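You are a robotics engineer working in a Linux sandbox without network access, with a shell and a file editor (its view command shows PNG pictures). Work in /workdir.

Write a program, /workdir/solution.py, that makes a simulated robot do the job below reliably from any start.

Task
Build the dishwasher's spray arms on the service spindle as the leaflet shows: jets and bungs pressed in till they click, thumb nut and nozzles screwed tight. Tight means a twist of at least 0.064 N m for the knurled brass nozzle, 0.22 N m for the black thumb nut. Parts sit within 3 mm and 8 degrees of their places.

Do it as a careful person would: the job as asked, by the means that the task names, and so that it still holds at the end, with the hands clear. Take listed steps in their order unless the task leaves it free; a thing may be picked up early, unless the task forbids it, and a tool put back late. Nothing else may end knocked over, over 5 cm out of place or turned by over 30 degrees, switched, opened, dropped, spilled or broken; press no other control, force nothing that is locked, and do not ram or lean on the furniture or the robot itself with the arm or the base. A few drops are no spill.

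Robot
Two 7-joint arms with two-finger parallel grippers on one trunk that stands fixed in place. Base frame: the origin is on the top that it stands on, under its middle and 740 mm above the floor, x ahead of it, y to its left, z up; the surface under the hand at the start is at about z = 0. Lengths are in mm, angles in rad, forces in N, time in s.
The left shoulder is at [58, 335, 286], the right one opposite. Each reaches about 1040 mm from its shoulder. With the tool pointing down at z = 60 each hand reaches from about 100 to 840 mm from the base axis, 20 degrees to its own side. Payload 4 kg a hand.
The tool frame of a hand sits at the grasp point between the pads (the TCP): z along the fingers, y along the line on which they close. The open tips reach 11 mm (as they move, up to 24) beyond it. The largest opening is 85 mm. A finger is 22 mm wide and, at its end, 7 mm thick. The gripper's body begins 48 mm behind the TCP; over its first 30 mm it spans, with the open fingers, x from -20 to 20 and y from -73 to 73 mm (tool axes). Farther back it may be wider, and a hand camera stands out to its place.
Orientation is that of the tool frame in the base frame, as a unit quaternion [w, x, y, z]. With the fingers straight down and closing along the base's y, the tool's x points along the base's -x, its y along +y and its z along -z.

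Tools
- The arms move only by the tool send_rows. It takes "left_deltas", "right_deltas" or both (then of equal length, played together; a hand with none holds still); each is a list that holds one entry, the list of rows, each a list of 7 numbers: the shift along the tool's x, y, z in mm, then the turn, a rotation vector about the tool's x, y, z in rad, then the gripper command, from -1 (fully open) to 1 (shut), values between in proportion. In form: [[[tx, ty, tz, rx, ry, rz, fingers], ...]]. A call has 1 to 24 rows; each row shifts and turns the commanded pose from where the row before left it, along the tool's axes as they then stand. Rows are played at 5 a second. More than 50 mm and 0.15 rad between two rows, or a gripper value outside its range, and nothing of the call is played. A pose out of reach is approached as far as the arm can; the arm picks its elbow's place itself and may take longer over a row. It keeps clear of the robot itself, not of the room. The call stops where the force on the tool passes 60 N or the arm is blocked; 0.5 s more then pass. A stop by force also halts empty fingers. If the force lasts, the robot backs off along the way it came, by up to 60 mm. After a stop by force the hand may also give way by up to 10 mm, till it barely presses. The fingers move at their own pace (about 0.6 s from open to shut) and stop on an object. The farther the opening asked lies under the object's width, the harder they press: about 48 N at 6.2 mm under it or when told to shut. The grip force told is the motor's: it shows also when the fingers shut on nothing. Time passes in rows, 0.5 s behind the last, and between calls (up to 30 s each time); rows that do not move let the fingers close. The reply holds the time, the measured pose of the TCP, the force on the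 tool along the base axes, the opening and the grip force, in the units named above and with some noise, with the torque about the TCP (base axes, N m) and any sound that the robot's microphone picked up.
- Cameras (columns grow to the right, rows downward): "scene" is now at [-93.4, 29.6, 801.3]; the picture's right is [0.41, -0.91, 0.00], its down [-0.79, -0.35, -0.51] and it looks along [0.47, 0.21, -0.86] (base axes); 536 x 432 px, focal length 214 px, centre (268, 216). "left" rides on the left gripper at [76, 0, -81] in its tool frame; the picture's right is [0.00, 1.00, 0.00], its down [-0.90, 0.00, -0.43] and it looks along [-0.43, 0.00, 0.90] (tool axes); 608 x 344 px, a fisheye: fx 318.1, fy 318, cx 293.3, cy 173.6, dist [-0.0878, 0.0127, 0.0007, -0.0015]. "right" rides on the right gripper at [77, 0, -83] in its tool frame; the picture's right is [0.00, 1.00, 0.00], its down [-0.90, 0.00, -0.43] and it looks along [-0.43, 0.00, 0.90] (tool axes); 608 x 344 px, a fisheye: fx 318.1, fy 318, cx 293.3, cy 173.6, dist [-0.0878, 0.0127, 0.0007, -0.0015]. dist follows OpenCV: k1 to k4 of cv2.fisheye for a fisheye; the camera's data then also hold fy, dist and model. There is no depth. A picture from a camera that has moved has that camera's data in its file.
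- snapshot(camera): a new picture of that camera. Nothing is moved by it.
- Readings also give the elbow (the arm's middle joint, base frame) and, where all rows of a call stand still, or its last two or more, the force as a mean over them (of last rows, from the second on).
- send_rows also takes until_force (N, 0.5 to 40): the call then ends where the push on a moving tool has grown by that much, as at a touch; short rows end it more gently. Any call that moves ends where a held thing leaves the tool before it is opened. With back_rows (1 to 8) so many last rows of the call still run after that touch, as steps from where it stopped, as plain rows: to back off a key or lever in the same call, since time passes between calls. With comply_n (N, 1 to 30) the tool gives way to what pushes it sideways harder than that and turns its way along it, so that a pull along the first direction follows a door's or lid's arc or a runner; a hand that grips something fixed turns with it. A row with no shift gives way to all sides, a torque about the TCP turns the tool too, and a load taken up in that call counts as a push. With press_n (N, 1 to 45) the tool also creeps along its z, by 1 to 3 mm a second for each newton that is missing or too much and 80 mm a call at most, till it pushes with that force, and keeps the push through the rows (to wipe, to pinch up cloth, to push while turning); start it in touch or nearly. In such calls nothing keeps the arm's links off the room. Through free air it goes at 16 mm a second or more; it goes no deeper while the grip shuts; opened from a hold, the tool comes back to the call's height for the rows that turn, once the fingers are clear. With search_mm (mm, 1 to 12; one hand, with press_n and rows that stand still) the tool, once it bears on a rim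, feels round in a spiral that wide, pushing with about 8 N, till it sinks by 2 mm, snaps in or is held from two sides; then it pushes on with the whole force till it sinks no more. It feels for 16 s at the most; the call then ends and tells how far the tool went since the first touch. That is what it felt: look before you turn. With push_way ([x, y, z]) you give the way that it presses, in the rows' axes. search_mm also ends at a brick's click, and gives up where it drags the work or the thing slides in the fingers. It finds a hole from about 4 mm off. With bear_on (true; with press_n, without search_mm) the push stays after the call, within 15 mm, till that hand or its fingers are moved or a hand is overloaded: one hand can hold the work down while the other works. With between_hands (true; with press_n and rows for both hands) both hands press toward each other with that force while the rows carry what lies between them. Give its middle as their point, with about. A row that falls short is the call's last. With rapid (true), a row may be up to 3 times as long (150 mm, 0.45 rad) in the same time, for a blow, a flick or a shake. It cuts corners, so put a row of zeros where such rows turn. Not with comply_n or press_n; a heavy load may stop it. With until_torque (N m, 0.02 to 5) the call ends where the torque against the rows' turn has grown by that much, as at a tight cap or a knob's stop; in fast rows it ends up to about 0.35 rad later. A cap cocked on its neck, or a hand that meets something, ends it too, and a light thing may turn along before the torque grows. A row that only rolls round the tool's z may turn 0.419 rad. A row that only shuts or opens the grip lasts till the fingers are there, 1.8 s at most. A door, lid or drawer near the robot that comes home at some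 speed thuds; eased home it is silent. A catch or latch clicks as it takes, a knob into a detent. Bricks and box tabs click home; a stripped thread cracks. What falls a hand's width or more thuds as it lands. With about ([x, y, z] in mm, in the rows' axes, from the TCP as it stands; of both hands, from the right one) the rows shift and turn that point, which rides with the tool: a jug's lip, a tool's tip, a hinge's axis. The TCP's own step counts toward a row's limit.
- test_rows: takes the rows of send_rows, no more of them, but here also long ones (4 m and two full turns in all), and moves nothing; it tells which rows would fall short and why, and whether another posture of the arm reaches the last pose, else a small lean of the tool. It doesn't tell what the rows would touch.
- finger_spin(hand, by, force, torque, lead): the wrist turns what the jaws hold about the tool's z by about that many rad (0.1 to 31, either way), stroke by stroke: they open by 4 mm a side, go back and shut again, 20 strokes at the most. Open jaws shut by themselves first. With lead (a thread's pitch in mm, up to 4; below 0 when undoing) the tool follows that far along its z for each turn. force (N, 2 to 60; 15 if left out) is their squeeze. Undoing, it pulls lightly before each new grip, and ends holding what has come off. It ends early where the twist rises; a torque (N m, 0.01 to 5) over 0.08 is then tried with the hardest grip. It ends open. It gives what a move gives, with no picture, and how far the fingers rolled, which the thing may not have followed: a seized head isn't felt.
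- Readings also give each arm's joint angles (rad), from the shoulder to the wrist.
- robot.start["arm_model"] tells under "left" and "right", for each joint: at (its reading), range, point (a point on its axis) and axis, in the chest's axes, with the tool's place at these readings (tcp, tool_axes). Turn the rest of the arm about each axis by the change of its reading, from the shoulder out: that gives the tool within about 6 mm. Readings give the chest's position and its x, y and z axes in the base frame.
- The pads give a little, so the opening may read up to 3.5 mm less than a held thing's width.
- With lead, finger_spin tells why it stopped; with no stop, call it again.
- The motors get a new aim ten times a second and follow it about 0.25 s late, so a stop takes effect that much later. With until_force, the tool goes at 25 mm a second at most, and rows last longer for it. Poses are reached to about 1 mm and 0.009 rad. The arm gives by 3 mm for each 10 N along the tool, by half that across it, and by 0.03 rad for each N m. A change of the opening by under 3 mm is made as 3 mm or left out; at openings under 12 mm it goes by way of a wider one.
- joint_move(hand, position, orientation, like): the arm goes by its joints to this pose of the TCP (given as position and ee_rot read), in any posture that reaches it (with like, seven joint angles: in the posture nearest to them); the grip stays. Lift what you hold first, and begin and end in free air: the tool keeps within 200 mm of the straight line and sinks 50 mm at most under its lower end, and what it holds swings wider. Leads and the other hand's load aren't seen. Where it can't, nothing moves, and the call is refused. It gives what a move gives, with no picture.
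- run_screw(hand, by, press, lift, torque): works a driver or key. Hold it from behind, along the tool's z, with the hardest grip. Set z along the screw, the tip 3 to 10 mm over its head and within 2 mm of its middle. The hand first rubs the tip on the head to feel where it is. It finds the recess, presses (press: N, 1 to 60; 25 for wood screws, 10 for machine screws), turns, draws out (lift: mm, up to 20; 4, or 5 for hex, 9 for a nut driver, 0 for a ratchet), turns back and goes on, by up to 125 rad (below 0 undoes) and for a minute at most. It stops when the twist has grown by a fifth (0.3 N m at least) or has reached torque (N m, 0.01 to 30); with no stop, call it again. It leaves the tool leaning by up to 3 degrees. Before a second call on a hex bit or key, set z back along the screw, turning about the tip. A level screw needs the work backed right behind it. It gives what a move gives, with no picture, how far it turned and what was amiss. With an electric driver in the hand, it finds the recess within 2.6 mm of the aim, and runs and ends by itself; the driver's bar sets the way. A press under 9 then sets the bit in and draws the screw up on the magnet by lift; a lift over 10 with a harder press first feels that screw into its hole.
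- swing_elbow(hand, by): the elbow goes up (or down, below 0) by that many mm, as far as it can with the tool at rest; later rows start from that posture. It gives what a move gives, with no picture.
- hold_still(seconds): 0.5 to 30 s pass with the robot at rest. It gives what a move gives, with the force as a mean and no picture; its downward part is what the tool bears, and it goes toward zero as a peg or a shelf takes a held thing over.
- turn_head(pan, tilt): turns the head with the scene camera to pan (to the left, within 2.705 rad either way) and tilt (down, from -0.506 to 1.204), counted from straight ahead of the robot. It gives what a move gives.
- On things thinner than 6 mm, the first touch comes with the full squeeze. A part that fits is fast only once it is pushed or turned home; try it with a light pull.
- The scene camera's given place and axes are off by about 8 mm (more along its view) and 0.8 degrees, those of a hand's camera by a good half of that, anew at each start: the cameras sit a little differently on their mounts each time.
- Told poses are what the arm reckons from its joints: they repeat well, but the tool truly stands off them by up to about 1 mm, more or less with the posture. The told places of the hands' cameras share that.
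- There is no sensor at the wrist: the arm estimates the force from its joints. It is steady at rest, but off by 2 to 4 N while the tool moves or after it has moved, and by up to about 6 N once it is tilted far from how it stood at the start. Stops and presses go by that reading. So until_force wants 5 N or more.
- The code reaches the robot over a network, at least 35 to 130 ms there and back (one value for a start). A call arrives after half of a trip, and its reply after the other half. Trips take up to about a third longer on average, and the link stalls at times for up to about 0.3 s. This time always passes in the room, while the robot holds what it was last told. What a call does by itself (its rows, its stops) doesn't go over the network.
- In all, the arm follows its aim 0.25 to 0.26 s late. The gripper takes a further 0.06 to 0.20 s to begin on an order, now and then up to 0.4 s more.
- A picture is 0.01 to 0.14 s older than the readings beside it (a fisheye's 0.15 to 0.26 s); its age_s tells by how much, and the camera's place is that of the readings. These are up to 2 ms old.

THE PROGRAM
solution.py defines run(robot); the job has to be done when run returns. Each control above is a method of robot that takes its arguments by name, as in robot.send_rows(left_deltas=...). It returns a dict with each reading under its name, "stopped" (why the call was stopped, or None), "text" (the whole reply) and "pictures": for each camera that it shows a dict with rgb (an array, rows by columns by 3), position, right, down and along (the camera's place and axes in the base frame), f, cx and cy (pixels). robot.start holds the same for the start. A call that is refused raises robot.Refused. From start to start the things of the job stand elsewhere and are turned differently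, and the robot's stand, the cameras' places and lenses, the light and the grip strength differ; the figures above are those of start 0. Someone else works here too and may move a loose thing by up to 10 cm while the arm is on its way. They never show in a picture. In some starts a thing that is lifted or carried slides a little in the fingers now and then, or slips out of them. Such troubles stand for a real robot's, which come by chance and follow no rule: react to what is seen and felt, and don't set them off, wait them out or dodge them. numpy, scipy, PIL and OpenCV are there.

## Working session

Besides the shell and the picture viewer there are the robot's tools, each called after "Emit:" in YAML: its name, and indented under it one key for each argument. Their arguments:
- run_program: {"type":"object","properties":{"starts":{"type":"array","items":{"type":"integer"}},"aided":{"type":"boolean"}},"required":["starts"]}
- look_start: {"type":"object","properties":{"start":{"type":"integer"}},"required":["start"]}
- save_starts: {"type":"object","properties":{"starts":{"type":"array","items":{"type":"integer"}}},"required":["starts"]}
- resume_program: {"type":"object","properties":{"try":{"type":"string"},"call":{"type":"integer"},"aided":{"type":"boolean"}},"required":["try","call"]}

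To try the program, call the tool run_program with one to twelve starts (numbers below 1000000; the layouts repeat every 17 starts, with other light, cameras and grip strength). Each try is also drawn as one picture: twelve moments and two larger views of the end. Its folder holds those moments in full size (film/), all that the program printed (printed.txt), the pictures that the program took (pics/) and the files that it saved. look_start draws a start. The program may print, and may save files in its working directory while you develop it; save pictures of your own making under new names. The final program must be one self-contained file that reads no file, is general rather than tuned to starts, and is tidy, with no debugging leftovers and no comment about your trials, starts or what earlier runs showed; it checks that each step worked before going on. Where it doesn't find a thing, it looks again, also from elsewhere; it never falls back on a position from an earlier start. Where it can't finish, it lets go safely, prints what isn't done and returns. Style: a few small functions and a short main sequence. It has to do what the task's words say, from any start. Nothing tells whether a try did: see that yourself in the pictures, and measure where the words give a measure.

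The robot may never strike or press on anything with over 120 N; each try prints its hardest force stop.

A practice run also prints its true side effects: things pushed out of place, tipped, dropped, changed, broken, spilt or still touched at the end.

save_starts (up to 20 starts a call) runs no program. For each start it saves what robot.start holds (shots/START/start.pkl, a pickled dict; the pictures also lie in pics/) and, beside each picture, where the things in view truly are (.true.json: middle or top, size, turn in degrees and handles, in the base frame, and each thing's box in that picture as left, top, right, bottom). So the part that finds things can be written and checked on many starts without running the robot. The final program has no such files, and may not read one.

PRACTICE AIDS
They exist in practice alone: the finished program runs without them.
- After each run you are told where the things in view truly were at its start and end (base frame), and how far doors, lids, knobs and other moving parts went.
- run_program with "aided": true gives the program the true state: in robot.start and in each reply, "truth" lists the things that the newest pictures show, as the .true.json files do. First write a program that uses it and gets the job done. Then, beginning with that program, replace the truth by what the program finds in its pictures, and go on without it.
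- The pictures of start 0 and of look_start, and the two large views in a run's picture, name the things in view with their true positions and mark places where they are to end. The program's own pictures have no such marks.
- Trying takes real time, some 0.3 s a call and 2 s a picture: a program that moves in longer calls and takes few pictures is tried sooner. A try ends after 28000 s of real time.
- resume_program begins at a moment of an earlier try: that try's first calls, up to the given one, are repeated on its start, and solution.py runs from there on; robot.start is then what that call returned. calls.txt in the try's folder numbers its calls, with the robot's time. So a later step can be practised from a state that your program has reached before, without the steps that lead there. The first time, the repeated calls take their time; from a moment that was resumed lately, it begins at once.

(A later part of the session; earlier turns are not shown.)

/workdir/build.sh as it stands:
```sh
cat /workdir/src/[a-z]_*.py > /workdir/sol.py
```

Emit:
run_program:
  starts: [178,180,181,182,183,184,185,186,187,188,189,190]

```text
start 178: the program ran to its end; ended at 1368 s after 548 calls; force stops 0; side effects: none; picture: runs/051_start178/film.png
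truly, at the start (base frame, mm): bearing ring middle [330.0, -247.0, 5.0], turned -77.0 degrees; grey wash arm middle [255.0, -30.0, 11.0], turned -90.0 degrees; spacer sleeve middle [462.0, -308.0, 15.0], turned 178.0 degrees; steel rinse arm middle [228.0, -395.0, 7.0], turned -138.0 degrees; blue jet middle [169.0, 44.0, 8.0], turned 169.0 degrees; blue jet middle [511.0, 98.0, 8.0], turned 136.0 degrees; blue jet middle [293.0, 369.0, 8.0], turned 64.0 degrees; blue jet middle [472.0, 43.0, 16.0], turned -38.0 degrees; blue jet middle [256.0, 170.0, 8.0], turned -155.0 degrees; blue jet middle [304.0, 106.0, 8.0], turned -73.0 degrees; red bung middle [69.0, 133.0, 11.0], turned 54.0 degrees; red bung middle [95.0, 48.0, 11.0], turned 26.0 degrees; knurled brass nozzle middle [340.0, -62.0, 17.0], turned 71.0 degrees; knurled brass nozzle middle [167.0, -85.0, 10.0], turned 141.0 degrees; black thumb nut middle [509.0, -83.0, 9.0], turned 128.0 degrees; short divider middle [335.0, -518.0, 36.0], turned 0.0 degrees
truly, at the end (base frame, mm): 
Trying again, as the thumb nut slipped.
Trying again, as the thumb nut does not lie as it did.
Trying again, as the wash arm slipped.
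Trying again, as the wash arm does not lie as it did.
Trying again, as the jet does not lie as it did.
Trying again, as the jet does not lie as it did.
Trying again, as no hand gets at the jet.
Trying again, as the jet slipped.
Trying again, as no hand gets at the jet.
Trying again, as no hand gets at the jet.
Trying again, as no hand gets at the jet.
Trying again, as no hand gets at the jet.
Trying again, as no hand gets at the jet.
Trying again, as no hand gets at the jet.
Trying again, as no hand gets at the jet.
Trying again, as no hand gets at the jet.
Trying again, as no hand gets at the jet.
Trying again, as no hand gets at the jet.
Trying again, as no hand gets at the jet.
Stopped, as no hand gets at the jet. Not done: jet, bung, bung, spacer sleeve, rinse arm, thumb nut, nozzle, nozzle

start 180: the program ran to its end; ended at 1678 s after 704 calls; force stops 0; side effects: none; picture: runs/051_start180/film.png
truly, at the start (base frame, mm): bearing ring middle [213.0, -276.0, 5.0], turned -83.0 degrees; grey wash arm middle [249.0, -30.0, 11.0], turned -91.0 degrees; spacer sleeve middle [424.0, -205.0, 15.0], turned -96.0 degrees; steel rinse arm middle [341.0, -326.0, 7.0], turned 88.0 degrees; blue jet middle [427.0, 22.0, 16.0], turned 5.0 degrees; blue jet middle [371.0, 71.0, 16.0], turned 74.0 degrees; blue jet middle [318.0, 145.0, 8.0], turned 94.0 degrees; blue jet middle [306.0, -15.0, 8.0], turned 84.0 degrees; blue jet middle [427.0, 91.0, 16.0], turned 27.0 degrees; blue jet middle [132.0, 199.0, 8.0], turned -103.0 degrees; red bung middle [190.0, -2.0, 11.0], turned 175.0 degrees; red bung middle [408.0, 365.0, 11.0], turned 77.0 degrees; knurled brass nozzle middle [191.0, -123.0, 10.0], turned 70.0 degrees; knurled brass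 nozzle middle [510.0, 82.0, 10.0], turned 102.0 degrees; black thumb nut middle [504.0, -44.0, 9.0], turned 8.0 degrees; spray arm leaflet middle [650.0, -28.0, 133.0], turned -93.0 degrees
truly, at the end (base frame, mm): grey wash arm middle [390.0, -30.0, 48.0], turned -90.0 degrees; steel rinse arm middle [390.0, -30.0, 96.0], turned 0.0 degrees; blue jet middle [390.0, -110.0, 63.0], turned 164.0 degrees; blue jet middle [390.0, -75.0, 63.0], turned -25.0 degrees; blue jet middle [391.0, -143.0, 63.0], turned -153.0 degrees; red bung middle [389.0, 117.0, 61.0], turned -129.0 degrees; red bung middle [391.0, -175.0, 61.0], turned -92.0 degrees; knurled brass nozzle middle [307.0, -31.0, 109.0], turned -70.0 degrees; black thumb nut middle [390.0, -30.0, 112.0], turned -66.0 degrees; long divider middle [335.0, -622.0, 36.0], turned 0.0 degrees; short divider middle [335.0, -570.0, 36.0], turned 0.0 degrees; small blue beaker rack middle [312.0, -820.0, 57.0], turned -90.0 degrees; short divider middle [335.0, -518.0, 36.0], turned 0.0 degrees; red locking cap middle [485.0, -640.0, 10.0], turned 0.0 degrees; hold-down grid middle [475.0, -820.0, 14.0], turned -90.0 degrees; red locking cap middle [485.0, -580.0, 10.0], turned 0.0 degrees
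Trying again, as the jet does not lie as it did.
Trying again, as the jet does not lie as it did.
Trying again, as the jet does not stand in its hole.
Trying again, as the nozzle does not go down.

start 181: the program ran to its end; ended at 1417 s after 586 calls; force stops 0; side effects: none; picture: runs/051_start181/film.png
truly, at the start (base frame, mm): bearing ring middle [273.0, -221.0, 5.0], turned 125.0 degrees; grey wash arm middle [216.0, 33.0, 11.0], turned 124.0 degrees; spacer sleeve middle [365.0, -152.0, 15.0], turned 20.0 degrees; steel rinse arm middle [488.0, -262.0, 7.0], turned -36.0 degrees; blue jet middle [195.0, 219.0, 8.0], turned -22.0 degrees; blue jet middle [241.0, 225.0, 8.0], turned -170.0 degrees; blue jet middle [464.0, 354.0, 8.0], turned -125.0 degrees; blue jet middle [309.0, 241.0, 8.0], turned -43.0 degrees; blue jet middle [422.0, 82.0, 16.0], turned -158.0 degrees; blue jet middle [383.0, -24.0, 16.0], turned 37.0 degrees; red bung middle [518.0, 196.0, 11.0], turned -175.0 degrees; red bung middle [513.0, 151.0, 11.0], turned 83.0 degrees; knurled brass nozzle middle [376.0, 118.0, 18.0], turned -22.0 degrees; knurled brass nozzle middle [195.0, -225.0, 10.0], turned 37.0 degrees; black thumb nut middle [517.0, 87.0, 9.0], turned 134.0 degrees; short divider middle [335.0, -418.0, 36.0], turned 0.0 degrees
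truly, at the end (base frame, mm): grey wash arm middle [390.0, 70.0, 48.0], turned 90.0 degrees; spacer sleeve middle [390.0, 70.0, 74.0], turned 32.0 degrees; steel rinse arm middle [390.0, 70.0, 96.0], turned 0.0 degrees; blue jet middle [390.0, -43.0, 63.0], turned 14.0 degrees; blue jet middle [390.0, 25.0, 63.0], turned -129.0 degrees; blue jet middle [390.0, 115.0, 63.0], turned 164.0 degrees; blue jet middle [390.0, -10.0, 63.0], turned -48.0 degrees; blue jet middle [390.0, 183.0, 63.0], turned -156.0 degrees; blue jet middle [390.0, 150.0, 63.0], turned 19.0 degrees; red bung middle [390.0, -76.0, 61.0], turned 73.0 degrees; red bung middle [390.0, 216.0, 61.0], turned 115.0 degrees; knurled brass nozzle middle [473.0, 70.0, 109.0], turned -75.0 degrees; knurled brass nozzle middle [307.0, 70.0, 109.0], turned -17.0 degrees; black thumb nut middle [390.0, 70.0, 112.0], turned 167.0 degrees; small blue beaker rack middle [312.0, -720.0, 57.0], turned -90.0 degrees; long divider middle [335.0, -522.0, 36.0], turned 0.0 degrees
Trying again, as the jet slipped.
Trying again, as the jet does not lie as it did.

start 182: the program ran to its end; ended at 1665 s after 707 calls; force stops 1, the hardest at 122 N; side effects: none; picture: runs/051_start182/film.png
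truly, at the start (base frame, mm): bearing ring middle [145.0, 49.0, 5.0], turned -57.0 degrees; grey wash arm middle [282.0, 16.0, 11.0], turned 94.0 degrees; spacer sleeve middle [174.0, -63.0, 15.0], turned -6.0 degrees; steel rinse arm middle [371.0, -222.0, 7.0], turned 152.0 degrees; blue jet middle [205.0, 382.0, 8.0], turned 60.0 degrees; blue jet middle [509.0, 258.0, 8.0], turned -106.0 degrees; blue jet middle [471.0, 193.0, 16.0], turned -64.0 degrees; blue jet middle [176.0, 212.0, 8.0], turned 44.0 degrees; blue jet middle [224.0, 216.0, 8.0], turned -179.0 degrees; blue jet middle [424.0, 257.0, 8.0], turned -73.0 degrees; red bung middle [499.0, 55.0, 11.0], turned 38.0 degrees; red bung middle [339.0, 465.0, 11.0], turned 69.0 degrees; knurled brass nozzle middle [395.0, -3.0, 18.0], turned 107.0 degrees; knurled brass nozzle middle [454.0, 104.0, 18.0], turned 68.0 degrees; black thumb nut middle [119.0, -117.0, 9.0], turned 27.0 degrees; spray arm leaflet middle [645.0, -24.0, 133.0], turned -85.0 degrees
truly, at the end (base frame, mm): grey wash arm middle [390.0, 70.0, 48.0], turned 90.0 degrees; spacer sleeve middle [390.0, 70.0, 74.0], turned 55.0 degrees; steel rinse arm middle [390.0, 70.0, 96.0], turned 180.0 degrees; blue jet middle [390.0, -43.0, 63.0], turned -145.0 degrees; blue jet middle [390.0, -10.0, 63.0], turned -54.0 degrees; blue jet middle [390.0, 25.0, 63.0], turned -129.0 degrees; red bung middle [390.0, 216.0, 61.0], turned -4.0 degrees; red bung middle [390.0, -76.0, 61.0], turned -102.0 degrees; knurled brass nozzle middle [307.0, 70.0, 109.0], turned 71.0 degrees; knurled brass nozzle middle [473.0, 69.0, 109.0], turned -53.0 degrees; black thumb nut middle [390.0, 70.0, 112.0], turned 129.0 degrees; small blue beaker rack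 middle [312.0, -720.0, 57.0], turned -90.0 degrees; long divider middle [335.0, -522.0, 36.0], turned 0.0 degrees; orange beaker middle [262.0, -925.0, 40.0], turned 0.0 degrees; orange beaker middle [350.0, -925.0, 40.0], turned 0.0 degrees; short divider middle [335.0, -470.0, 36.0], turned 0.0 degrees
Trying again, as the jet does not stand in its hole.
Trying again, as the jet does not click.
Trying again, as the jet does not click.
Trying again, as the jet does not click.
Trying again, as the jet does not stand in its hole.

start 183: the program ran to its end; ended at 1496 s after 585 calls; force stops 0; side effects: none; picture: runs/051_start183/film.png
truly, at the start (base frame, mm): bearing ring middle [470.0, -109.0, 5.0], turned -128.0 degrees; grey wash arm middle [176.0, 30.0, 11.0], turned 99.0 degrees; spacer sleeve middle [285.0, -47.0, 15.0], turned 164.0 degrees; steel rinse arm middle [339.0, -260.0, 7.0], turned -97.0 degrees; blue jet middle [325.0, 409.0, 8.0], turned 151.0 degrees; blue jet middle [275.0, 164.0, 8.0], turned 26.0 degrees; blue jet middle [292.0, 81.0, 8.0], turned 16.0 degrees; blue jet middle [491.0, -7.0, 8.0], turned 6.0 degrees; blue jet middle [456.0, 257.0, 8.0], turned -177.0 degrees; blue jet middle [278.0, 236.0, 8.0], turned -143.0 degrees; red bung middle [482.0, 139.0, 11.0], turned -88.0 degrees; red bung middle [251.0, 49.0, 11.0], turned 173.0 degrees; knurled brass nozzle middle [430.0, 67.0, 18.0], turned 63.0 degrees; knurled brass nozzle middle [255.0, -124.0, 10.0], turned -34.0 degrees; black thumb nut middle [467.0, -274.0, 9.0], turned 46.0 degrees; spray arm leaflet middle [651.0, 142.0, 133.0], turned -88.0 degrees
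truly, at the end (base frame, mm): grey wash arm middle [390.0, 70.0, 48.0], turned 90.0 degrees; spacer sleeve middle [391.0, 70.0, 74.0], turned -158.0 degrees; steel rinse arm middle [390.0, 70.0, 96.0], turned 180.0 degrees; blue jet middle [390.0, -43.0, 63.0], turned -116.0 degrees; blue jet middle [390.0, -10.0, 63.0], turned -139.0 degrees; blue jet middle [390.0, 25.0, 63.0], turned -130.0 degrees; red bung middle [390.0, 216.0, 61.0], turned -99.0 degrees; red bung middle [390.0, -76.0, 61.0], turned 93.0 degrees; knurled brass nozzle middle [473.0, 69.0, 109.0], turned 162.0 degrees; knurled brass nozzle middle [307.0, 70.0, 109.0], turned 61.0 degrees; black thumb nut middle [390.0, 70.0, 112.0], turned -19.0 degrees; small blue beaker rack middle [312.0, -720.0, 57.0], turned -90.0 degrees; long divider middle [335.0, -522.0, 36.0], turned 0.0 degrees; orange beaker middle [262.0, -925.0, 40.0], turned 0.0 degrees; orange beaker middle [350.0, -925.0, 40.0], turned 0.0 degrees; short divider middle [335.0, -470.0, 36.0], turned 0.0 degrees
Trying again, as the jet slipped.
Trying again, as the bung does not lie as it did.
Trying again, as the nozzle does not lie as it did.
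Trying again, as the nozzle does not lie as it did.

start 184: the program ran to its end; ended at 1584 s after 632 calls; force stops 0; side effects: none; picture: runs/051_start184/film.png
truly, at the start (base frame, mm): bearing ring middle [323.0, 216.0, 5.0], turned 160.0 degrees; grey wash arm middle [256.0, 340.0, 11.0], turned -94.0 degrees; spacer sleeve middle [154.0, 379.0, 15.0], turned 74.0 degrees; steel rinse arm middle [194.0, 144.0, 7.0], turned 3.0 degrees; blue jet middle [288.0, 781.0, 8.0], turned -97.0 degrees; blue jet middle [461.0, 679.0, 8.0], turned 73.0 degrees; blue jet middle [178.0, 430.0, 8.0], turned 113.0 degrees; blue jet middle [279.0, 827.0, 8.0], turned -136.0 degrees; blue jet middle [61.0, 468.0, 8.0], turned -112.0 degrees; blue jet middle [129.0, 684.0, 8.0], turned 168.0 degrees; red bung middle [435.0, 737.0, 11.0], turned 175.0 degrees; red bung middle [459.0, 502.0, 11.0], turned 17.0 degrees; knurled brass nozzle middle [133.0, 216.0, 10.0], turned 114.0 degrees; knurled brass nozzle middle [431.0, 44.0, 10.0], turned -178.0 degrees; black thumb nut middle [462.0, 284.0, 9.0], turned -75.0 degrees; short divider middle [285.0, -68.0, 36.0], turned 0.0 degrees
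truly, at the end (base frame, mm): grey wash arm middle [340.0, 420.0, 48.0], turned -90.0 degrees; steel rinse arm middle [340.0, 420.0, 96.0], turned 0.0 degrees; blue jet middle [340.0, 340.0, 63.0], turned -40.0 degrees; blue jet middle [340.0, 307.0, 63.0], turned -19.0 degrees; blue jet middle [340.0, 500.0, 63.0], turned 87.0 degrees; blue jet middle [340.0, 375.0, 63.0], turned -41.0 degrees; red bung middle [340.0, 274.0, 61.0], turned 32.0 degrees; knurled brass nozzle middle [257.0, 420.0, 109.0], turned 58.0 degrees; knurled brass nozzle middle [423.0, 419.0, 109.0], turned 106.0 degrees; black thumb nut middle [340.0, 420.0, 112.0], turned -42.0 degrees; orange beaker middle [212.0, -663.0, 40.0], turned 0.0 degrees; orange beaker middle [300.0, -663.0, 40.0], turned 0.0 degrees; orange beaker middle [212.0, -575.0, 40.0], turned 0.0 degrees; orange beaker middle [300.0, -575.0, 40.0], turned 0.0 degrees; orange beaker middle [388.0, -663.0, 40.0], turned 0.0 degrees; orange beaker middle [388.0, -575.0, 40.0], turned 0.0 degrees
Trying again, as the wash arm does not lie as it did.
Trying again, as the jet does not lie as it did.
Trying again, as the jet does not lie as it did.
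Trying again, as the nozzle does not lie as it did.
Trying again, as the nozzle does not lie as it did.

start 185: the program ran to its end; ended at 1544 s after 596 calls; force stops 0; side effects: none; picture: runs/051_start185/film.png
truly, at the start (base frame, mm): bearing ring middle [244.0, 167.0, 5.0], turned 44.0 degrees; grey wash arm middle [255.0, 370.0, 11.0], turned -90.0 degrees; spacer sleeve middle [199.0, 242.0, 15.0], turned 70.0 degrees; steel rinse arm middle [479.0, -21.0, 7.0], turned 25.0 degrees; blue jet middle [183.0, 468.0, 8.0], turned -60.0 degrees; blue jet middle [437.0, 458.0, 16.0], turned 65.0 degrees; blue jet middle [452.0, 571.0, 8.0], turned 43.0 degrees; blue jet middle [148.0, 512.0, 8.0], turned 78.0 degrees; blue jet middle [540.0, 649.0, 8.0], turned -179.0 degrees; blue jet middle [334.0, 482.0, 10.0], turned -153.0 degrees; red bung middle [523.0, 398.0, 11.0], turned -29.0 degrees; red bung middle [171.0, 380.0, 11.0], turned 82.0 degrees; knurled brass nozzle middle [159.0, 288.0, 10.0], turned 38.0 degrees; knurled brass nozzle middle [506.0, 290.0, 10.0], turned -129.0 degrees; black thumb nut middle [372.0, 114.0, 9.0], turned 178.0 degrees; short divider middle [335.0, -118.0, 36.0], turned 0.0 degrees
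truly, at the end (base frame, mm): grey wash arm middle [390.0, 370.0, 48.0], turned -90.0 degrees; spacer sleeve middle [390.0, 370.0, 74.0], turned -5.0 degrees; steel rinse arm middle [390.0, 370.0, 96.0], turned 0.0 degrees; blue jet middle [390.0, 290.0, 63.0], turned -67.0 degrees; blue jet middle [390.0, 325.0, 63.0], turned 86.0 degrees; blue jet middle [390.0, 257.0, 63.0], turned -134.0 degrees; red bung middle [390.0, 516.0, 61.0], turned -56.0 degrees; red bung middle [391.0, 224.0, 61.0], turned 75.0 degrees; knurled brass nozzle middle [307.0, 370.0, 109.0], turned -45.0 degrees; knurled brass nozzle middle [473.0, 370.0, 109.0], turned 68.0 degrees; black thumb nut middle [390.0, 370.0, 112.0], turned -93.0 degrees; orange beaker middle [262.0, -713.0, 40.0], turned 0.0 degrees; orange beaker middle [262.0, -625.0, 40.0], turned 0.0 degrees; orange beaker middle [350.0, -713.0, 40.0], turned 0.0 degrees; orange beaker middle [350.0, -625.0, 40.0], turned 0.0 degrees; orange beaker middle [438.0, -713.0, 40.0], turned 0.0 degrees
Trying again, as the jet does not lie as it did.
Trying again, as the jet does not lie as it did.
Trying again, as the jet does not lie as it did.
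Trying again, as the jet slipped.
Trying again, as the jet does not lie as it did.

start 186: the program ran to its end; ended at 1521 s after 595 calls; force stops 0; side effects: none; picture: runs/051_start186/film.png
truly, at the start (base frame, mm): bearing ring middle [558.0, -79.0, 5.0], turned -143.0 degrees; grey wash arm middle [268.0, 130.0, 11.0], turned -87.0 degrees; spacer sleeve middle [201.0, -127.0, 15.0], turned -120.0 degrees; steel rinse arm middle [357.0, -162.0, 7.0], turned -76.0 degrees; blue jet middle [267.0, 332.0, 8.0], turned -107.0 degrees; blue jet middle [274.0, -64.0, 8.0], turned -74.0 degrees; blue jet middle [126.0, 166.0, 8.0], turned -43.0 degrees; blue jet middle [474.0, 402.0, 8.0], turned -38.0 degrees; blue jet middle [157.0, 374.0, 8.0], turned 174.0 degrees; blue jet middle [403.0, 258.0, 16.0], turned -47.0 degrees; red bung middle [218.0, 464.0, 11.0], turned -147.0 degrees; red bung middle [321.0, 491.0, 11.0], turned 39.0 degrees; knurled brass nozzle middle [387.0, 67.0, 18.0], turned 149.0 degrees; knurled brass nozzle middle [361.0, 18.0, 18.0], turned 130.0 degrees; black thumb nut middle [504.0, 28.0, 9.0], turned 127.0 degrees; spray arm leaflet middle [658.0, 181.0, 133.0], turned -92.0 degrees
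truly, at the end (base frame, mm): grey wash arm middle [390.0, 170.0, 48.0], turned -90.0 degrees; spacer sleeve middle [390.0, 170.0, 74.0], turned -111.0 degrees; steel rinse arm middle [390.0, 170.0, 96.0], turned -180.0 degrees; blue jet middle [389.0, 90.0, 63.0], turned -111.0 degrees; blue jet middle [390.0, 125.0, 63.0], turned -44.0 degrees; blue jet middle [389.0, 57.0, 63.0], turned -98.0 degrees; blue jet middle [390.0, 250.0, 63.0], turned 49.0 degrees; blue jet middle [390.0, 283.0, 63.0], turned 51.0 degrees; blue jet middle [390.0, 215.0, 63.0], turned 54.0 degrees; red bung middle [389.0, 24.0, 61.0], turned -137.0 degrees; red bung middle [390.0, 316.0, 61.0], turned 62.0 degrees; knurled brass nozzle middle [473.0, 170.0, 109.0], turned 73.0 degrees; knurled brass nozzle middle [307.0, 170.0, 109.0], turned -36.0 degrees; black thumb nut middle [390.0, 170.0, 112.0], turned 129.0 degrees; orange beaker middle [262.0, -825.0, 40.0], turned 0.0 degrees; small blue beaker rack middle [312.0, -620.0, 57.0], turned -90.0 degrees
Trying again, as the wash arm slipped.
Trying again, as the bung slipped.

start 187: the program ran to its end; ended at 1460 s after 567 calls; force stops 0; side effects: none; picture: runs/051_start187/film.png
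truly, at the start (base frame, mm): bearing ring middle [505.0, -30.0, 5.0], turned 156.0 degrees; grey wash arm middle [245.0, 311.0, 11.0], turned -92.0 degrees; spacer sleeve middle [319.0, 129.0, 15.0], turned 95.0 degrees; steel rinse arm middle [293.0, 27.0, 7.0], turned -21.0 degrees; blue jet middle [306.0, 262.0, 8.0], turned 116.0 degrees; blue jet middle [325.0, 358.0, 8.0], turned 77.0 degrees; blue jet middle [249.0, 657.0, 8.0], turned -9.0 degrees; blue jet middle [515.0, 487.0, 8.0], turned -127.0 degrees; blue jet middle [445.0, 602.0, 8.0], turned 141.0 degrees; blue jet middle [444.0, 381.0, 16.0], turned -174.0 degrees; red bung middle [473.0, 541.0, 11.0], turned -35.0 degrees; red bung middle [156.0, 381.0, 11.0], turned 125.0 degrees; knurled brass nozzle middle [304.0, 189.0, 10.0], turned 9.0 degrees; knurled brass nozzle middle [406.0, 280.0, 18.0], turned -176.0 degrees; black thumb nut middle [182.0, 153.0, 9.0], turned -86.0 degrees; short divider middle [335.0, -168.0, 36.0], turned 0.0 degrees
truly, at the end (base frame, mm): grey wash arm middle [390.0, 320.0, 48.0], turned -90.0 degrees; steel rinse arm middle [390.0, 320.0, 96.0], turned 0.0 degrees; blue jet middle [391.0, 400.0, 63.0], turned 80.0 degrees; blue jet middle [391.0, 433.0, 63.0], turned 80.0 degrees; blue jet middle [390.0, 365.0, 63.0], turned 37.0 degrees; red bung middle [391.0, 466.0, 61.0], turned -8.0 degrees; knurled brass nozzle middle [473.0, 319.0, 109.0], turned 86.0 degrees; knurled brass nozzle middle [307.0, 320.0, 109.0], turned -108.0 degrees; black thumb nut middle [390.0, 320.0, 112.0], turned -102.0 degrees; orange beaker middle [262.0, -675.0, 40.0], turned 0.0 degrees; orange beaker middle [262.0, -763.0, 40.0], turned 0.0 degrees; orange beaker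 middle [350.0, -675.0, 40.0], turned 0.0 degrees; orange beaker middle [350.0, -763.0, 40.0], turned 0.0 degrees; orange beaker middle [438.0, -675.0, 40.0], turned 0.0 degrees; orange beaker middle [438.0, -763.0, 40.0], turned 0.0 degrees; small blue beaker rack middle [312.0, -470.0, 57.0], turned -90.0 degrees
Trying again, as the jet does not lie as it did.
Trying again, as the nozzle does not lie as it did.

start 188: the program ran to its end; ended at 1575 s after 633 calls; force stops 0; side effects: none; picture: runs/051_start188/film.png
truly, at the start (base frame, mm): bearing ring middle [395.0, -112.0, 5.0], turned -52.0 degrees; grey wash arm middle [210.0, 134.0, 11.0], turned -86.0 degrees; spacer sleeve middle [279.0, 108.0, 15.0], turned 171.0 degrees; steel rinse arm middle [311.0, -192.0, 7.0], turned 90.0 degrees; blue jet middle [302.0, 234.0, 8.0], turned 123.0 degrees; blue jet middle [273.0, 544.0, 8.0], turned 40.0 degrees; blue jet middle [418.0, 278.0, 16.0], turned -94.0 degrees; blue jet middle [295.0, 331.0, 8.0], turned -122.0 degrees; blue jet middle [441.0, 207.0, 16.0], turned 14.0 degrees; blue jet middle [425.0, 99.0, 16.0], turned 98.0 degrees; red bung middle [384.0, 547.0, 11.0], turned -129.0 degrees; red bung middle [190.0, 375.0, 11.0], turned 110.0 degrees; knurled brass nozzle middle [422.0, -26.0, 9.0], turned 105.0 degrees; knurled brass nozzle middle [386.0, -223.0, 10.0], turned 164.0 degrees; black thumb nut middle [317.0, -42.0, 9.0], turned 148.0 degrees; spray arm leaflet middle [632.0, 286.0, 133.0], turned -82.0 degrees
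truly, at the end (base frame, mm): grey wash arm middle [390.0, 170.0, 48.0], turned -90.0 degrees; steel rinse arm middle [390.0, 170.0, 96.0], turned -180.0 degrees; blue jet middle [390.0, 250.0, 63.0], turned 70.0 degrees; blue jet middle [390.0, 90.0, 63.0], turned -164.0 degrees; blue jet middle [390.0, 215.0, 63.0], turned 60.0 degrees; blue jet middle [390.0, 283.0, 63.0], turned 92.0 degrees; red bung middle [391.0, 24.0, 61.0], turned 132.0 degrees; red bung middle [390.0, 316.0, 61.0], turned 57.0 degrees; knurled brass nozzle middle [307.0, 169.0, 109.0], turned 102.0 degrees; knurled brass nozzle middle [473.0, 170.0, 109.0], turned 43.0 degrees; black thumb nut middle [390.0, 170.0, 112.0], turned -160.0 degrees; orange beaker middle [262.0, -825.0, 40.0], turned 0.0 degrees; small blue beaker rack middle [312.0, -620.0, 57.0], turned -90.0 degrees; orange beaker middle [350.0, -825.0, 40.0], turned 0.0 degrees; orange beaker middle [262.0, -913.0, 40.0], turned 0.0 degrees; orange beaker middle [438.0, -825.0, 40.0], turned 0.0 degrees
Trying again, as the jet does not lie as it did.
Trying again, as the jet slipped.
Trying again, as the jet slipped.
Trying again, as the nozzle does not lie as it did.

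start 189: the program ran to its end; ended at 1568 s after 639 calls; force stops 0; side effects: none; picture: runs/051_start189/film.png
truly, at the start (base frame, mm): bearing ring middle [512.0, -237.0, 5.0], turned 132.0 degrees; grey wash arm middle [198.0, 127.0, 11.0], turned -127.0 degrees; spacer sleeve middle [117.0, -223.0, 15.0], turned 91.0 degrees; steel rinse arm middle [329.0, -236.0, 7.0], turned 57.0 degrees; blue jet middle [405.0, 156.0, 16.0], turned 179.0 degrees; blue jet middle [350.0, 247.0, 8.0], turned -7.0 degrees; blue jet middle [489.0, 320.0, 8.0], turned -126.0 degrees; blue jet middle [283.0, 417.0, 8.0], turned 119.0 degrees; blue jet middle [422.0, 109.0, 16.0], turned 30.0 degrees; blue jet middle [520.0, 277.0, 8.0], turned 174.0 degrees; red bung middle [179.0, 382.0, 11.0], turned -91.0 degrees; red bung middle [200.0, 325.0, 11.0], turned -154.0 degrees; knurled brass nozzle middle [298.0, -80.0, 10.0], turned 161.0 degrees; knurled brass nozzle middle [522.0, 180.0, 10.0], turned 109.0 degrees; black thumb nut middle [238.0, -59.0, 9.0], turned -175.0 degrees; spray arm leaflet middle [656.0, 60.0, 133.0], turned -92.0 degrees
truly, at the end (base frame, mm): grey wash arm middle [390.0, 70.0, 48.0], turned 90.0 degrees; spacer sleeve middle [390.0, 69.0, 74.0], turned -15.0 degrees; steel rinse arm middle [390.0, 70.0, 96.0], turned 0.0 degrees; blue jet middle [390.0, 25.0, 63.0], turned -140.0 degrees; blue jet middle [389.0, -43.0, 63.0], turned -145.0 degrees; blue jet middle [390.0, -10.0, 63.0], turned -122.0 degrees; red bung middle [389.0, -77.0, 61.0], turned -163.0 degrees; knurled brass nozzle middle [307.0, 69.0, 109.0], turned 61.0 degrees; knurled brass nozzle middle [473.0, 70.0, 109.0], turned -112.0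 degrees; black thumb nut middle [390.0, 70.0, 112.0], turned -174.0 degrees; small blue beaker rack middle [312.0, -720.0, 57.0], turned -90.0 degrees; long divider middle [335.0, -522.0, 36.0], turned 0.0 degrees; orange beaker middle [262.0, -925.0, 40.0], turned 0.0 degrees; orange beaker middle [350.0, -925.0, 40.0], turned 0.0 degrees; short divider middle [335.0, -470.0, 36.0], turned 0.0 degrees; hold-down grid middle [475.0, -720.0, 14.0], turned -90.0 degrees
Trying again, as the jet slipped.
Trying again, as the jet slipped.
Trying again, as the bung slipped.
Trying again, as the spacer sleeve slipped.

start 190: the program ran to its end; ended at 1630 s after 641 calls; force stops 0; side effects: none; picture: runs/051_start190/film.png
truly, at the start (base frame, mm): bearing ring middle [253.0, -77.0, 5.0], turned 86.0 degrees; grey wash arm middle [170.0, 116.0, 11.0], turned -60.0 degrees; spacer sleeve middle [361.0, -279.0, 15.0], turned -112.0 degrees; steel rinse arm middle [472.0, -316.0, 7.0], turned 97.0 degrees; blue jet middle [465.0, 385.0, 8.0], turned 125.0 degrees; blue jet middle [474.0, 303.0, 8.0], turned -59.0 degrees; blue jet middle [515.0, 150.0, 8.0], turned -138.0 degrees; blue jet middle [233.0, 303.0, 8.0], turned 123.0 degrees; blue jet middle [425.0, 14.0, 16.0], turned 69.0 degrees; blue jet middle [497.0, 197.0, 8.0], turned -4.0 degrees; red bung middle [157.0, 351.0, 11.0], turned -125.0 degrees; red bung middle [356.0, 425.0, 11.0], turned 132.0 degrees; knurled brass nozzle middle [242.0, -196.0, 10.0], turned 41.0 degrees; knurled brass nozzle middle [403.0, -173.0, 9.0], turned 178.0 degrees; black thumb nut middle [206.0, -290.0, 9.0], turned 156.0 degrees; spray arm leaflet middle [627.0, 181.0, 133.0], turned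 -89.0 degrees
truly, at the end (base frame, mm): grey wash arm middle [390.0, 70.0, 48.0], turned -90.0 degrees; spacer sleeve middle [390.0, 70.0, 74.0], turned -154.0 degrees; steel rinse arm middle [390.0, 70.0, 96.0], turned 180.0 degrees; blue jet middle [390.0, 25.0, 63.0], turned 168.0 degrees; blue jet middle [391.0, -43.0, 63.0], turned -72.0 degrees; blue jet middle [390.0, -10.0, 63.0], turned -38.0 degrees; red bung middle [391.0, -76.0, 61.0], turned -54.0 degrees; red bung middle [389.0, 216.0, 61.0], turned 142.0 degrees; knurled brass nozzle middle [473.0, 70.0, 109.0], turned -119.0 degrees; knurled brass nozzle middle [307.0, 70.0, 109.0], turned 53.0 degrees; black thumb nut middle [390.0, 70.0, 112.0], turned 114.0 degrees; small blue beaker rack middle [312.0, -720.0, 57.0], turned -90.0 degrees; long divider middle [335.0, -522.0, 36.0], turned 0.0 degrees; orange beaker middle [262.0, -925.0, 40.0], turned 0.0 degrees; orange beaker middle [350.0, -925.0, 40.0], turned 0.0 degrees; short divider middle [335.0, -470.0, 36.0], turned 0.0 degrees
Trying again, as the bearing ring slipped.
Trying again, as the jet does not stand in its hole.
```

```bash
cd /workdir && cp solution.py tmp/solution_051.py && cp -r src tmp/src_051
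cat runs/051_start182/printed.txt; grep -n -i "stop\|force" runs/051_start182/calls.txt | head; head -3 runs/051_start182/calls.txt; python3 tmp/snaps.py 051_start182 100 1100 | awk '{print $1,$2,$3,$4,$5,$6,$7}' | column -c 200
```

```text
Trying again, as the jet does not stand in its hole.
Trying again, as the jet does not click.
Trying again, as the jet does not click.
Trying again, as the jet does not click.
Trying again, as the jet does not stand in its hole.
1 0.9 s send_rows
2 1.7 s send_rows
3 4.4 s joint_movebash: column: command not found
```

```bash
cd /workdir && cat src/b_arm.py
```

```text
# ---------------------------------------------------------------- the arms

PAD = 11.0          # half the width of a finger
FULL = 85.0         # the widest opening
EFFORT = np.array([1, 1, 1, 1, 1.5, 1.5, 0.5])
HAND = np.vstack([fill((-20, 20), (-44, 44), (-95, -46), 8), fill((-58, -30), (-20, 20), (-118, -76), 7),
                  fill((40, 100), (-16, 16), (-122, -77), 8), fill((-52, 85), (-52, 52), (-185, -130), 24),
                  [[0, 0, -122, 42], [0, 0, -200, 48], [0, 0, -250, 48]]])


def reach(opening):
    """How far the finger tips stand beyond the TCP."""
    return np.sqrt(57 ** 2 - (opening / 2 - 6) ** 2) - 32.8


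@lru_cache(None)
def hand_balls(opening):
    """The hand as balls in the tool's frame."""
    y, z = opening / 2, reach(opening)
    link = [fill((-19, 19), (b - 16, b), (c - 8, c + 8), 8)
            for b, c in np.linspace((y + 30, z - 46), (67 + opening / 11, -64), 5)]
    finger = np.vstack([fill((-PAD, PAD), (y, y + 7), (z - 10, z), 1.75),
                        fill((-PAD, PAD), (y, y + 13.5), (z - 35, z - 7), 3.4),
                        fill((-16, 16), (y, y + 24), (z - 56, z - 33), 6), *link])
    return np.vstack([finger, finger * [1, -1, 1, 1], HAND])


class Arm:
    """One arm: its kinematics, its readings and its moves."""

    def __init__(self, robot, side):
        self.robot, self.side = robot, side
        model = robot.start["arm_model"][side]
        points = np.array(model["point"]) + robot.start["chest position"]
        self.low, self.high = np.array(model["range"]).T
        self.shoulder = np.array([*points[0, :2], points[1, 2]])
        self.upper, self.fore = np.linalg.norm(points[[3, 5]] - points[[1, 3]], axis=1)
        self.hand = np.linalg.norm(np.add(model["tcp"], robot.start["chest position"]) - points[5])
        self.sign, along = np.ones(7), [UP, points[3] - points[1], points[5] - points[3], points[6] - points[5]]
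        self.sign[::2] = np.sign(np.sum(np.array(model["axis"])[::2] * along, 1))
        self.lens = np.eye(4)
        self.rest = np.array([240, 700 * np.sign(self.shoulder[1]), 340])
        self.load = self.grip = self.held = self.origin = self.way_out = None
        self.clicks = 0
        self.read(robot.start)
        self.asked = FULL

    def read(self, reply):
        self.reply = reply
        w, x, y, z = reply[self.side + "_ee_rot"]
        self.pose = frame(reply[self.side + "_position"], Rotation.from_quat([x, y, z, w]).as_matrix())
        self.joints = np.array(reply[self.side + "_joint angles"])
        self.force = np.array(reply[self.side + "_force"])
        self.opening, self.squeeze = reply[self.side + "_opening"], reply[self.side + "_grasp_force"]
        self.clicks += len(re.findall("heard:.*(snap|click)", reply.get("text", "")))
        empty = self.opening < 4 or self.squeeze < 3
        if self.load and (empty or self.opening < self.held - 3):
            thing, self.held = self.load, self.opening
            if empty:
                self.unload().gone = True
            raise Setback(f"the {thing.kind.name} slipped")
        return reply

    def do(self, control, **arguments):
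        try:
            return self.read(getattr(self.robot, control)(**arguments))
        except self.robot.Refused as refusal:
            raise Refusal(str(refusal)) from refusal

    def load_up(self, thing, grip, origin):
        """Notes what the hand holds, how, and the descent by which it can put it back."""
        self.load, self.grip, self.held, self.origin = thing, grip, self.opening, origin

    def unload(self):
        thing, self.load = self.load, None
        thing.pose = self.pose @ inv(self.grip)
        return thing

    @property
    def parked(self):
        return abs(self.pose[1, 3] - self.rest[1]) < 20 and self.pose[2, 3] > self.rest[2] - 20

    def forward(self, joints):
        """Elbow, wrist and tool pose for rows of joint angles."""
        q = np.atleast_2d(joints) * self.sign
        upper = Rotation.from_euler("ZYZ", q[:, :3])
        fore = upper * Rotation.from_euler("Y", q[:, 3:4])
        tool = fore * Rotation.from_euler("ZYZ", q[:, 4:] + [0, 0, np.pi])
        elbow = self.shoulder + upper.apply(UP) * self.upper
        wrist = elbow + fore.apply(UP) * self.fore
        poses = np.tile(np.eye(4), (len(q), 1, 1))
        poses[:, :3, :3], poses[:, :3, 3] = tool.as_matrix(), wrist + tool.apply(UP) * self.hand
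        return elbow, wrist, poses

    def postures(self, pose):
        """Joint angles for a tool pose, one row per elbow swivel and branch, and what each costs."""
        line = pose[:3, 3] - pose[:3, 2] * self.hand - self.shoulder
        far = np.linalg.norm(line)
        if not self.upper - self.fore + 1 < far < self.upper + self.fore - 12:
            return None
        swivel = np.radians(np.arange(-60, 61, 12.0))
        along = (self.upper ** 2 - self.fore ** 2 + far ** 2) / (2 * far)
        side = unit(np.cross(UP, line))
        out = np.outer(np.cos(swivel), np.cross(line / far, side)) + np.outer(np.sin(swivel), side)
        elbow = line / far * along + out * np.sqrt(self.upper ** 2 - along ** 2)
        z, fore = unit(elbow), unit(line - elbow)
        y = unit(np.cross(z, fore))
        bend = np.arccos(np.sum(z * fore, 1))
        first = zyz(np.stack([np.cross(y, z), y, z], 2))
        last = zyz(np.stack([np.cross(y, fore), y, fore], 1) @ pose[:3, :3] * [-1, -1, 1])
        q = np.vstack([np.column_stack([a, bend, b]) for a in first for b in last]) * self.sign
        q = (q + np.pi) % (2 * np.pi) - np.pi
        room = np.minimum(q - self.low, self.high - q).min(1)
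        cost = (np.tile(swivel, 4) ** 2 + 0.15 * q[:, 2] ** 2 + 0.1 * q[:, 4] ** 2
                + 8 * np.maximum(0.3 - room, 0) + 6 * np.maximum(0.35 - np.abs(q[:, 5]), 0))
        return q, np.where(room > 0.06, cost, np.inf)

    def posture(self, poses, start, gap=None):
        """The best joint angles at the first of some poses, such that the others follow smoothly."""
        found = [self.postures(pose) for pose in poses]
        if any(f is None for f in found):
            return None, np.inf
        q = np.array([f[0] for f in found])
        cost = np.max([f[1] for f in found], 0) + 0.35 * (np.abs(q[0] - start) * EFFORT).max(1)
        if len(poses) > 1:
            cost[np.abs(np.diff(q, axis=0)).max((0, 2)) > 0.7] = np.inf
        for best in np.argsort(cost)[:6]:
            if np.isfinite(cost[best]) and (gap is None or gap(self.link_balls(q[:, best])) > 8):
                return q[0, best], cost[best]
        return None, np.inf

    def raised(self, joints, height, aside=(0, 0)):
        """The nearest posture with the tool higher, and aside, by so much."""
        found = self.postures(shift(*aside, height) @ self.forward(joints)[2][0])
        if found is None:
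            return joints
        far = np.abs(found[0] - joints).max(1) + np.isinf(found[1]) * 9
        return found[0][far.argmin()] if far.min() < 1.2 else joints

    def link_balls(self, joints):
        elbow, wrist, _ = self.forward(joints)
        points = np.concatenate([np.linspace((self.shoulder + elbow) / 2, elbow, 5), np.linspace(elbow, wrist, 7)])
        return np.concatenate([points, np.full(points[..., :1].shape, 52.0)], -1)

    def solids(self):
        """This arm as it stands, as an obstacle for the other."""
        elbow, wrist, poses = self.forward(self.joints)
        ends = [self.shoulder, elbow[0], wrist[0], poses[0, :3, 3]]
        return [(frame(a, Rotation.align_vectors([b - a], [UP])[0].as_matrix()) @ middle, half, radius)
                for a, b, wide in zip(ends, ends[1:], (70, 70, 105))
                for middle, half, radius in [rod(wide, (-50, np.linalg.norm(b - a) + 50))]]

    def send(self, rows, **options):
        fingers = 1 - 2 * self.asked / FULL
        rows = [[*map(float, row), float(fingers)] for row in rows]
        return self.do("send_rows", **{self.side + "_deltas": [rows]}, **options)

    def rows_to(self, pose, step):
        way = inv(self.pose) @ pose
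        spin = Rotation.from_matrix(way[:3, :3]).as_rotvec()
        n = int(np.ceil(max(np.linalg.norm(way[:3, 3]) / step, np.linalg.norm(spin) / 0.12, 1)))
        return [[*Rotation.from_rotvec(-spin * i / n).apply(way[:3, 3] / n), *spin / n] for i in range(n)]

    def glide(self, pose, step=30, **options):
        """Goes straight to a pose; tells whether it got there."""
        rows = self.rows_to(pose, step)
        for i in range(0, len(rows), 24):
            if self.send(rows[i:i + 24], **options)["stopped"]:
                return False
        return np.linalg.norm(self.pose[:3, 3] - pose[:3, 3]) < 2.5

    def nudge(self, way, step=10, **options):
        """Shifts the tool by a vector in the base frame."""
        return self.glide(shift(*way) @ self.pose, step, **options)

    def lower(self, pose):
        """Lets the tool down till it bears on something; tells how far above a pose that is."""
        for _ in range(4):
            height = self.pose[2, 3]
            if self.glide(pose, 4, until_force=8) or height - self.pose[2, 3] < 1:
                break
        return self.pose[2, 3] - pose[2, 3]

    def press(self, force, rows=None, **options):
        """Pushes straight down."""
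        rows = np.zeros((3, 6)) if rows is None else rows
        return self.send(rows, press_n=force, push_way=(-self.pose[2, :3]).tolist(), **options)

    def fingers(self, opening):
        self.asked = float(np.clip(opening, 0, FULL))
        self.send(np.zeros((1, 6)))

    def close_on(self, width, least):
        """Shuts the fingers no harder than carrying needs: a hard squeeze would fling a round part that slips."""
        for opening in np.arange(width - 2.5, least - 4, -3.2):
            self.fingers(opening)
            if self.squeeze > 10:
                return least < self.opening < width + 3
        return False

    def swing(self, start, end, pose=None, splits=4):
        """Follows the straight line between two sets of joint angles, in pieces that keep close to it."""
        line = self.forward(np.linspace(start, end, 9))[2]
        points, pose = line[:, :3, 3], line[-1] if pose is None else pose
        bulge = np.linalg.norm(points - np.linspace(points[0], points[-1], 9), axis=1).max()
        if not splits or bulge < 130 and points[:, 2].min() > points[[0, -1], 2].min() - 30:
            x, y, z, w = Rotation.from_matrix(pose[:3, :3]).as_quat().tolist()
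            with suppress(Refusal):
                if self.do("joint_move", hand=self.side, position=pose[:3, 3].tolist(),
                           orientation=[w, x, y, z], like=end.tolist())["stopped"]:
                    raise Setback(f"the {self.side} arm is held up")
                return
        if not splits:
            raise Setback(f"the {self.side} arm finds no way")
        self.swing(start, (start + end) / 2, None, splits - 1)
        self.swing((start + end) / 2, end, pose, splits - 1)


def zyz(m):
    """Both sets of z-y-z Euler angles of rotation matrices."""
    a = np.column_stack([np.arctan2(m[:, 1, 2], m[:, 0, 2]), np.arccos(np.clip(m[:, 2, 2], -1, 1)),
                         np.arctan2(m[:, 2, 1], -m[:, 2, 0])])
    return a, a * [1, -1, 1] + [np.pi, 0, np.pi]
```

```bash
cd /workdir && python3 tmp/snaps.py 051_start182 100 1100 | cut -c1-70 | paste - - ; cat src/z* 2>/dev/null | head -5; cat mk.sh; cat lg.sh
```

```text
45 129.2 060_right.json [525. 248. 162.] looks at [470. 195.]	62 156.6 080_right.json [495. 203. 140.] looks at [448.  94.]
79 187.5 100_right.json [415. -76. 161.] looks at [393.  -2.]	96 216.2 119_right.json [182. 159. 101.] looks at [130.  10.]
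112 241.9 137_right.json [279.  53. 155.] looks at [284. -21.]	145 301.9 174_left.json [537. 372. 121.] looks at [503. 247.]
155 322.8 185_left.json [442. 159. 197.] looks at [298.  40.]	173 355.4 205_left.json [388. 369. 122.] looks at [425. 247.]
184 372.7 217_left.json [344. -29. 197.] looks at [465. 115.]	202 401.3 236_left.json [340. 216. 122.] looks at [210. 216.]
213 420.4 248_left.json [442. 194. 198.] looks at [298.  73.]	234 455.4 271_right.json [179. 246. 123.] looks at [180. 117.]
244 472.8 281_right.json [432. -64. 198.] looks at [312.  80.]	265 510.5 304_left.json [257. 493. 102.] looks at [186. 351.]
275 528.4 315_left.json [431. 207. 206.] looks at [318. 142.]	309 587.5 351_left.json [584. 427. 248.] looks at [470. 248.]
312 593.8 354_left.json [574. 185. 248.] looks at [476. 373.]	315 600.4 357_left.json [537. 377. 248.] looks at [404. 214.]
318 606.5 360_left.json [500. 139. 248.] looks at [423. 337.]	321 613.6 363_left.json [472. 589. 282.] looks at [446. 457.]
324 620.4 367_left.json [555. 378. 248.] looks at [395. 516.]	327 629.8 370_left.json [492. 418. 122.] looks at [509. 291.]
338 651.4 381_left.json [442. 228. 197.] looks at [298. 108.]	408 761.8 454_left.json [441. 312. 248.] looks at [362. 115.]
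411 768.8 458_left.json [408.  44. 248.] looks at [379. 255.]	417 785.6 464_right.json [101. 143. 140.] looks at [174. 211.]
429 819.7 478_right.json [301. 183. 183.] looks at [555. 183.]	449 863.1 499_right.json [238. 226. 185.] looks at [173. 229.]
466 894.8 516_right.json [158. 158. 141.] looks at [207.  70.]	477 911.2 528_right.json [ 444. -110.  182.] looks at [279.  88.]
495 939.5 546_right.json [436. 102. 163.] looks at [497.  54.]	506 954.1 557_right.json [375. 290. 186.] looks at [390. 203.]
527 997.0 579_right.json [263. 375. 111.] looks at [375. 510.]	538 1015.3 591_right.json [446.  24. 136.] looks at [ 340. -159.]
559 1055.4 612_right.json [213.  32. 139.] looks at [162. -88.]	575 1083.5 629_right.json [ 324. -197.  154.] looks at [ 388. -231.]
sh /workdir/build.sh; cat /workdir/sol.py /workdir/dev.py > /workdir/solution.py; python3 -m pyflakes /workdir/sol.py 2>/dev/null; python3 -c "import ast;ast.parse(open('/workdir/solution.py').read())"
#!/bin/sh
# lg.sh run from to : compact log between two times
awk -v a=$2 -v b=$3 '$1+0>=a && $1+0<=b' runs/$1/log.txt | grep -v 'look -> view' | sed -e 's/send_ //' -e "s/{'until_force': 8}/uf/" -e 's/stopped in row [0-9]* ([a-z]* hand)://' -e 's/  */ /g' -e 's/\[ /[/g' | cut -c1-${4:-230}
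```

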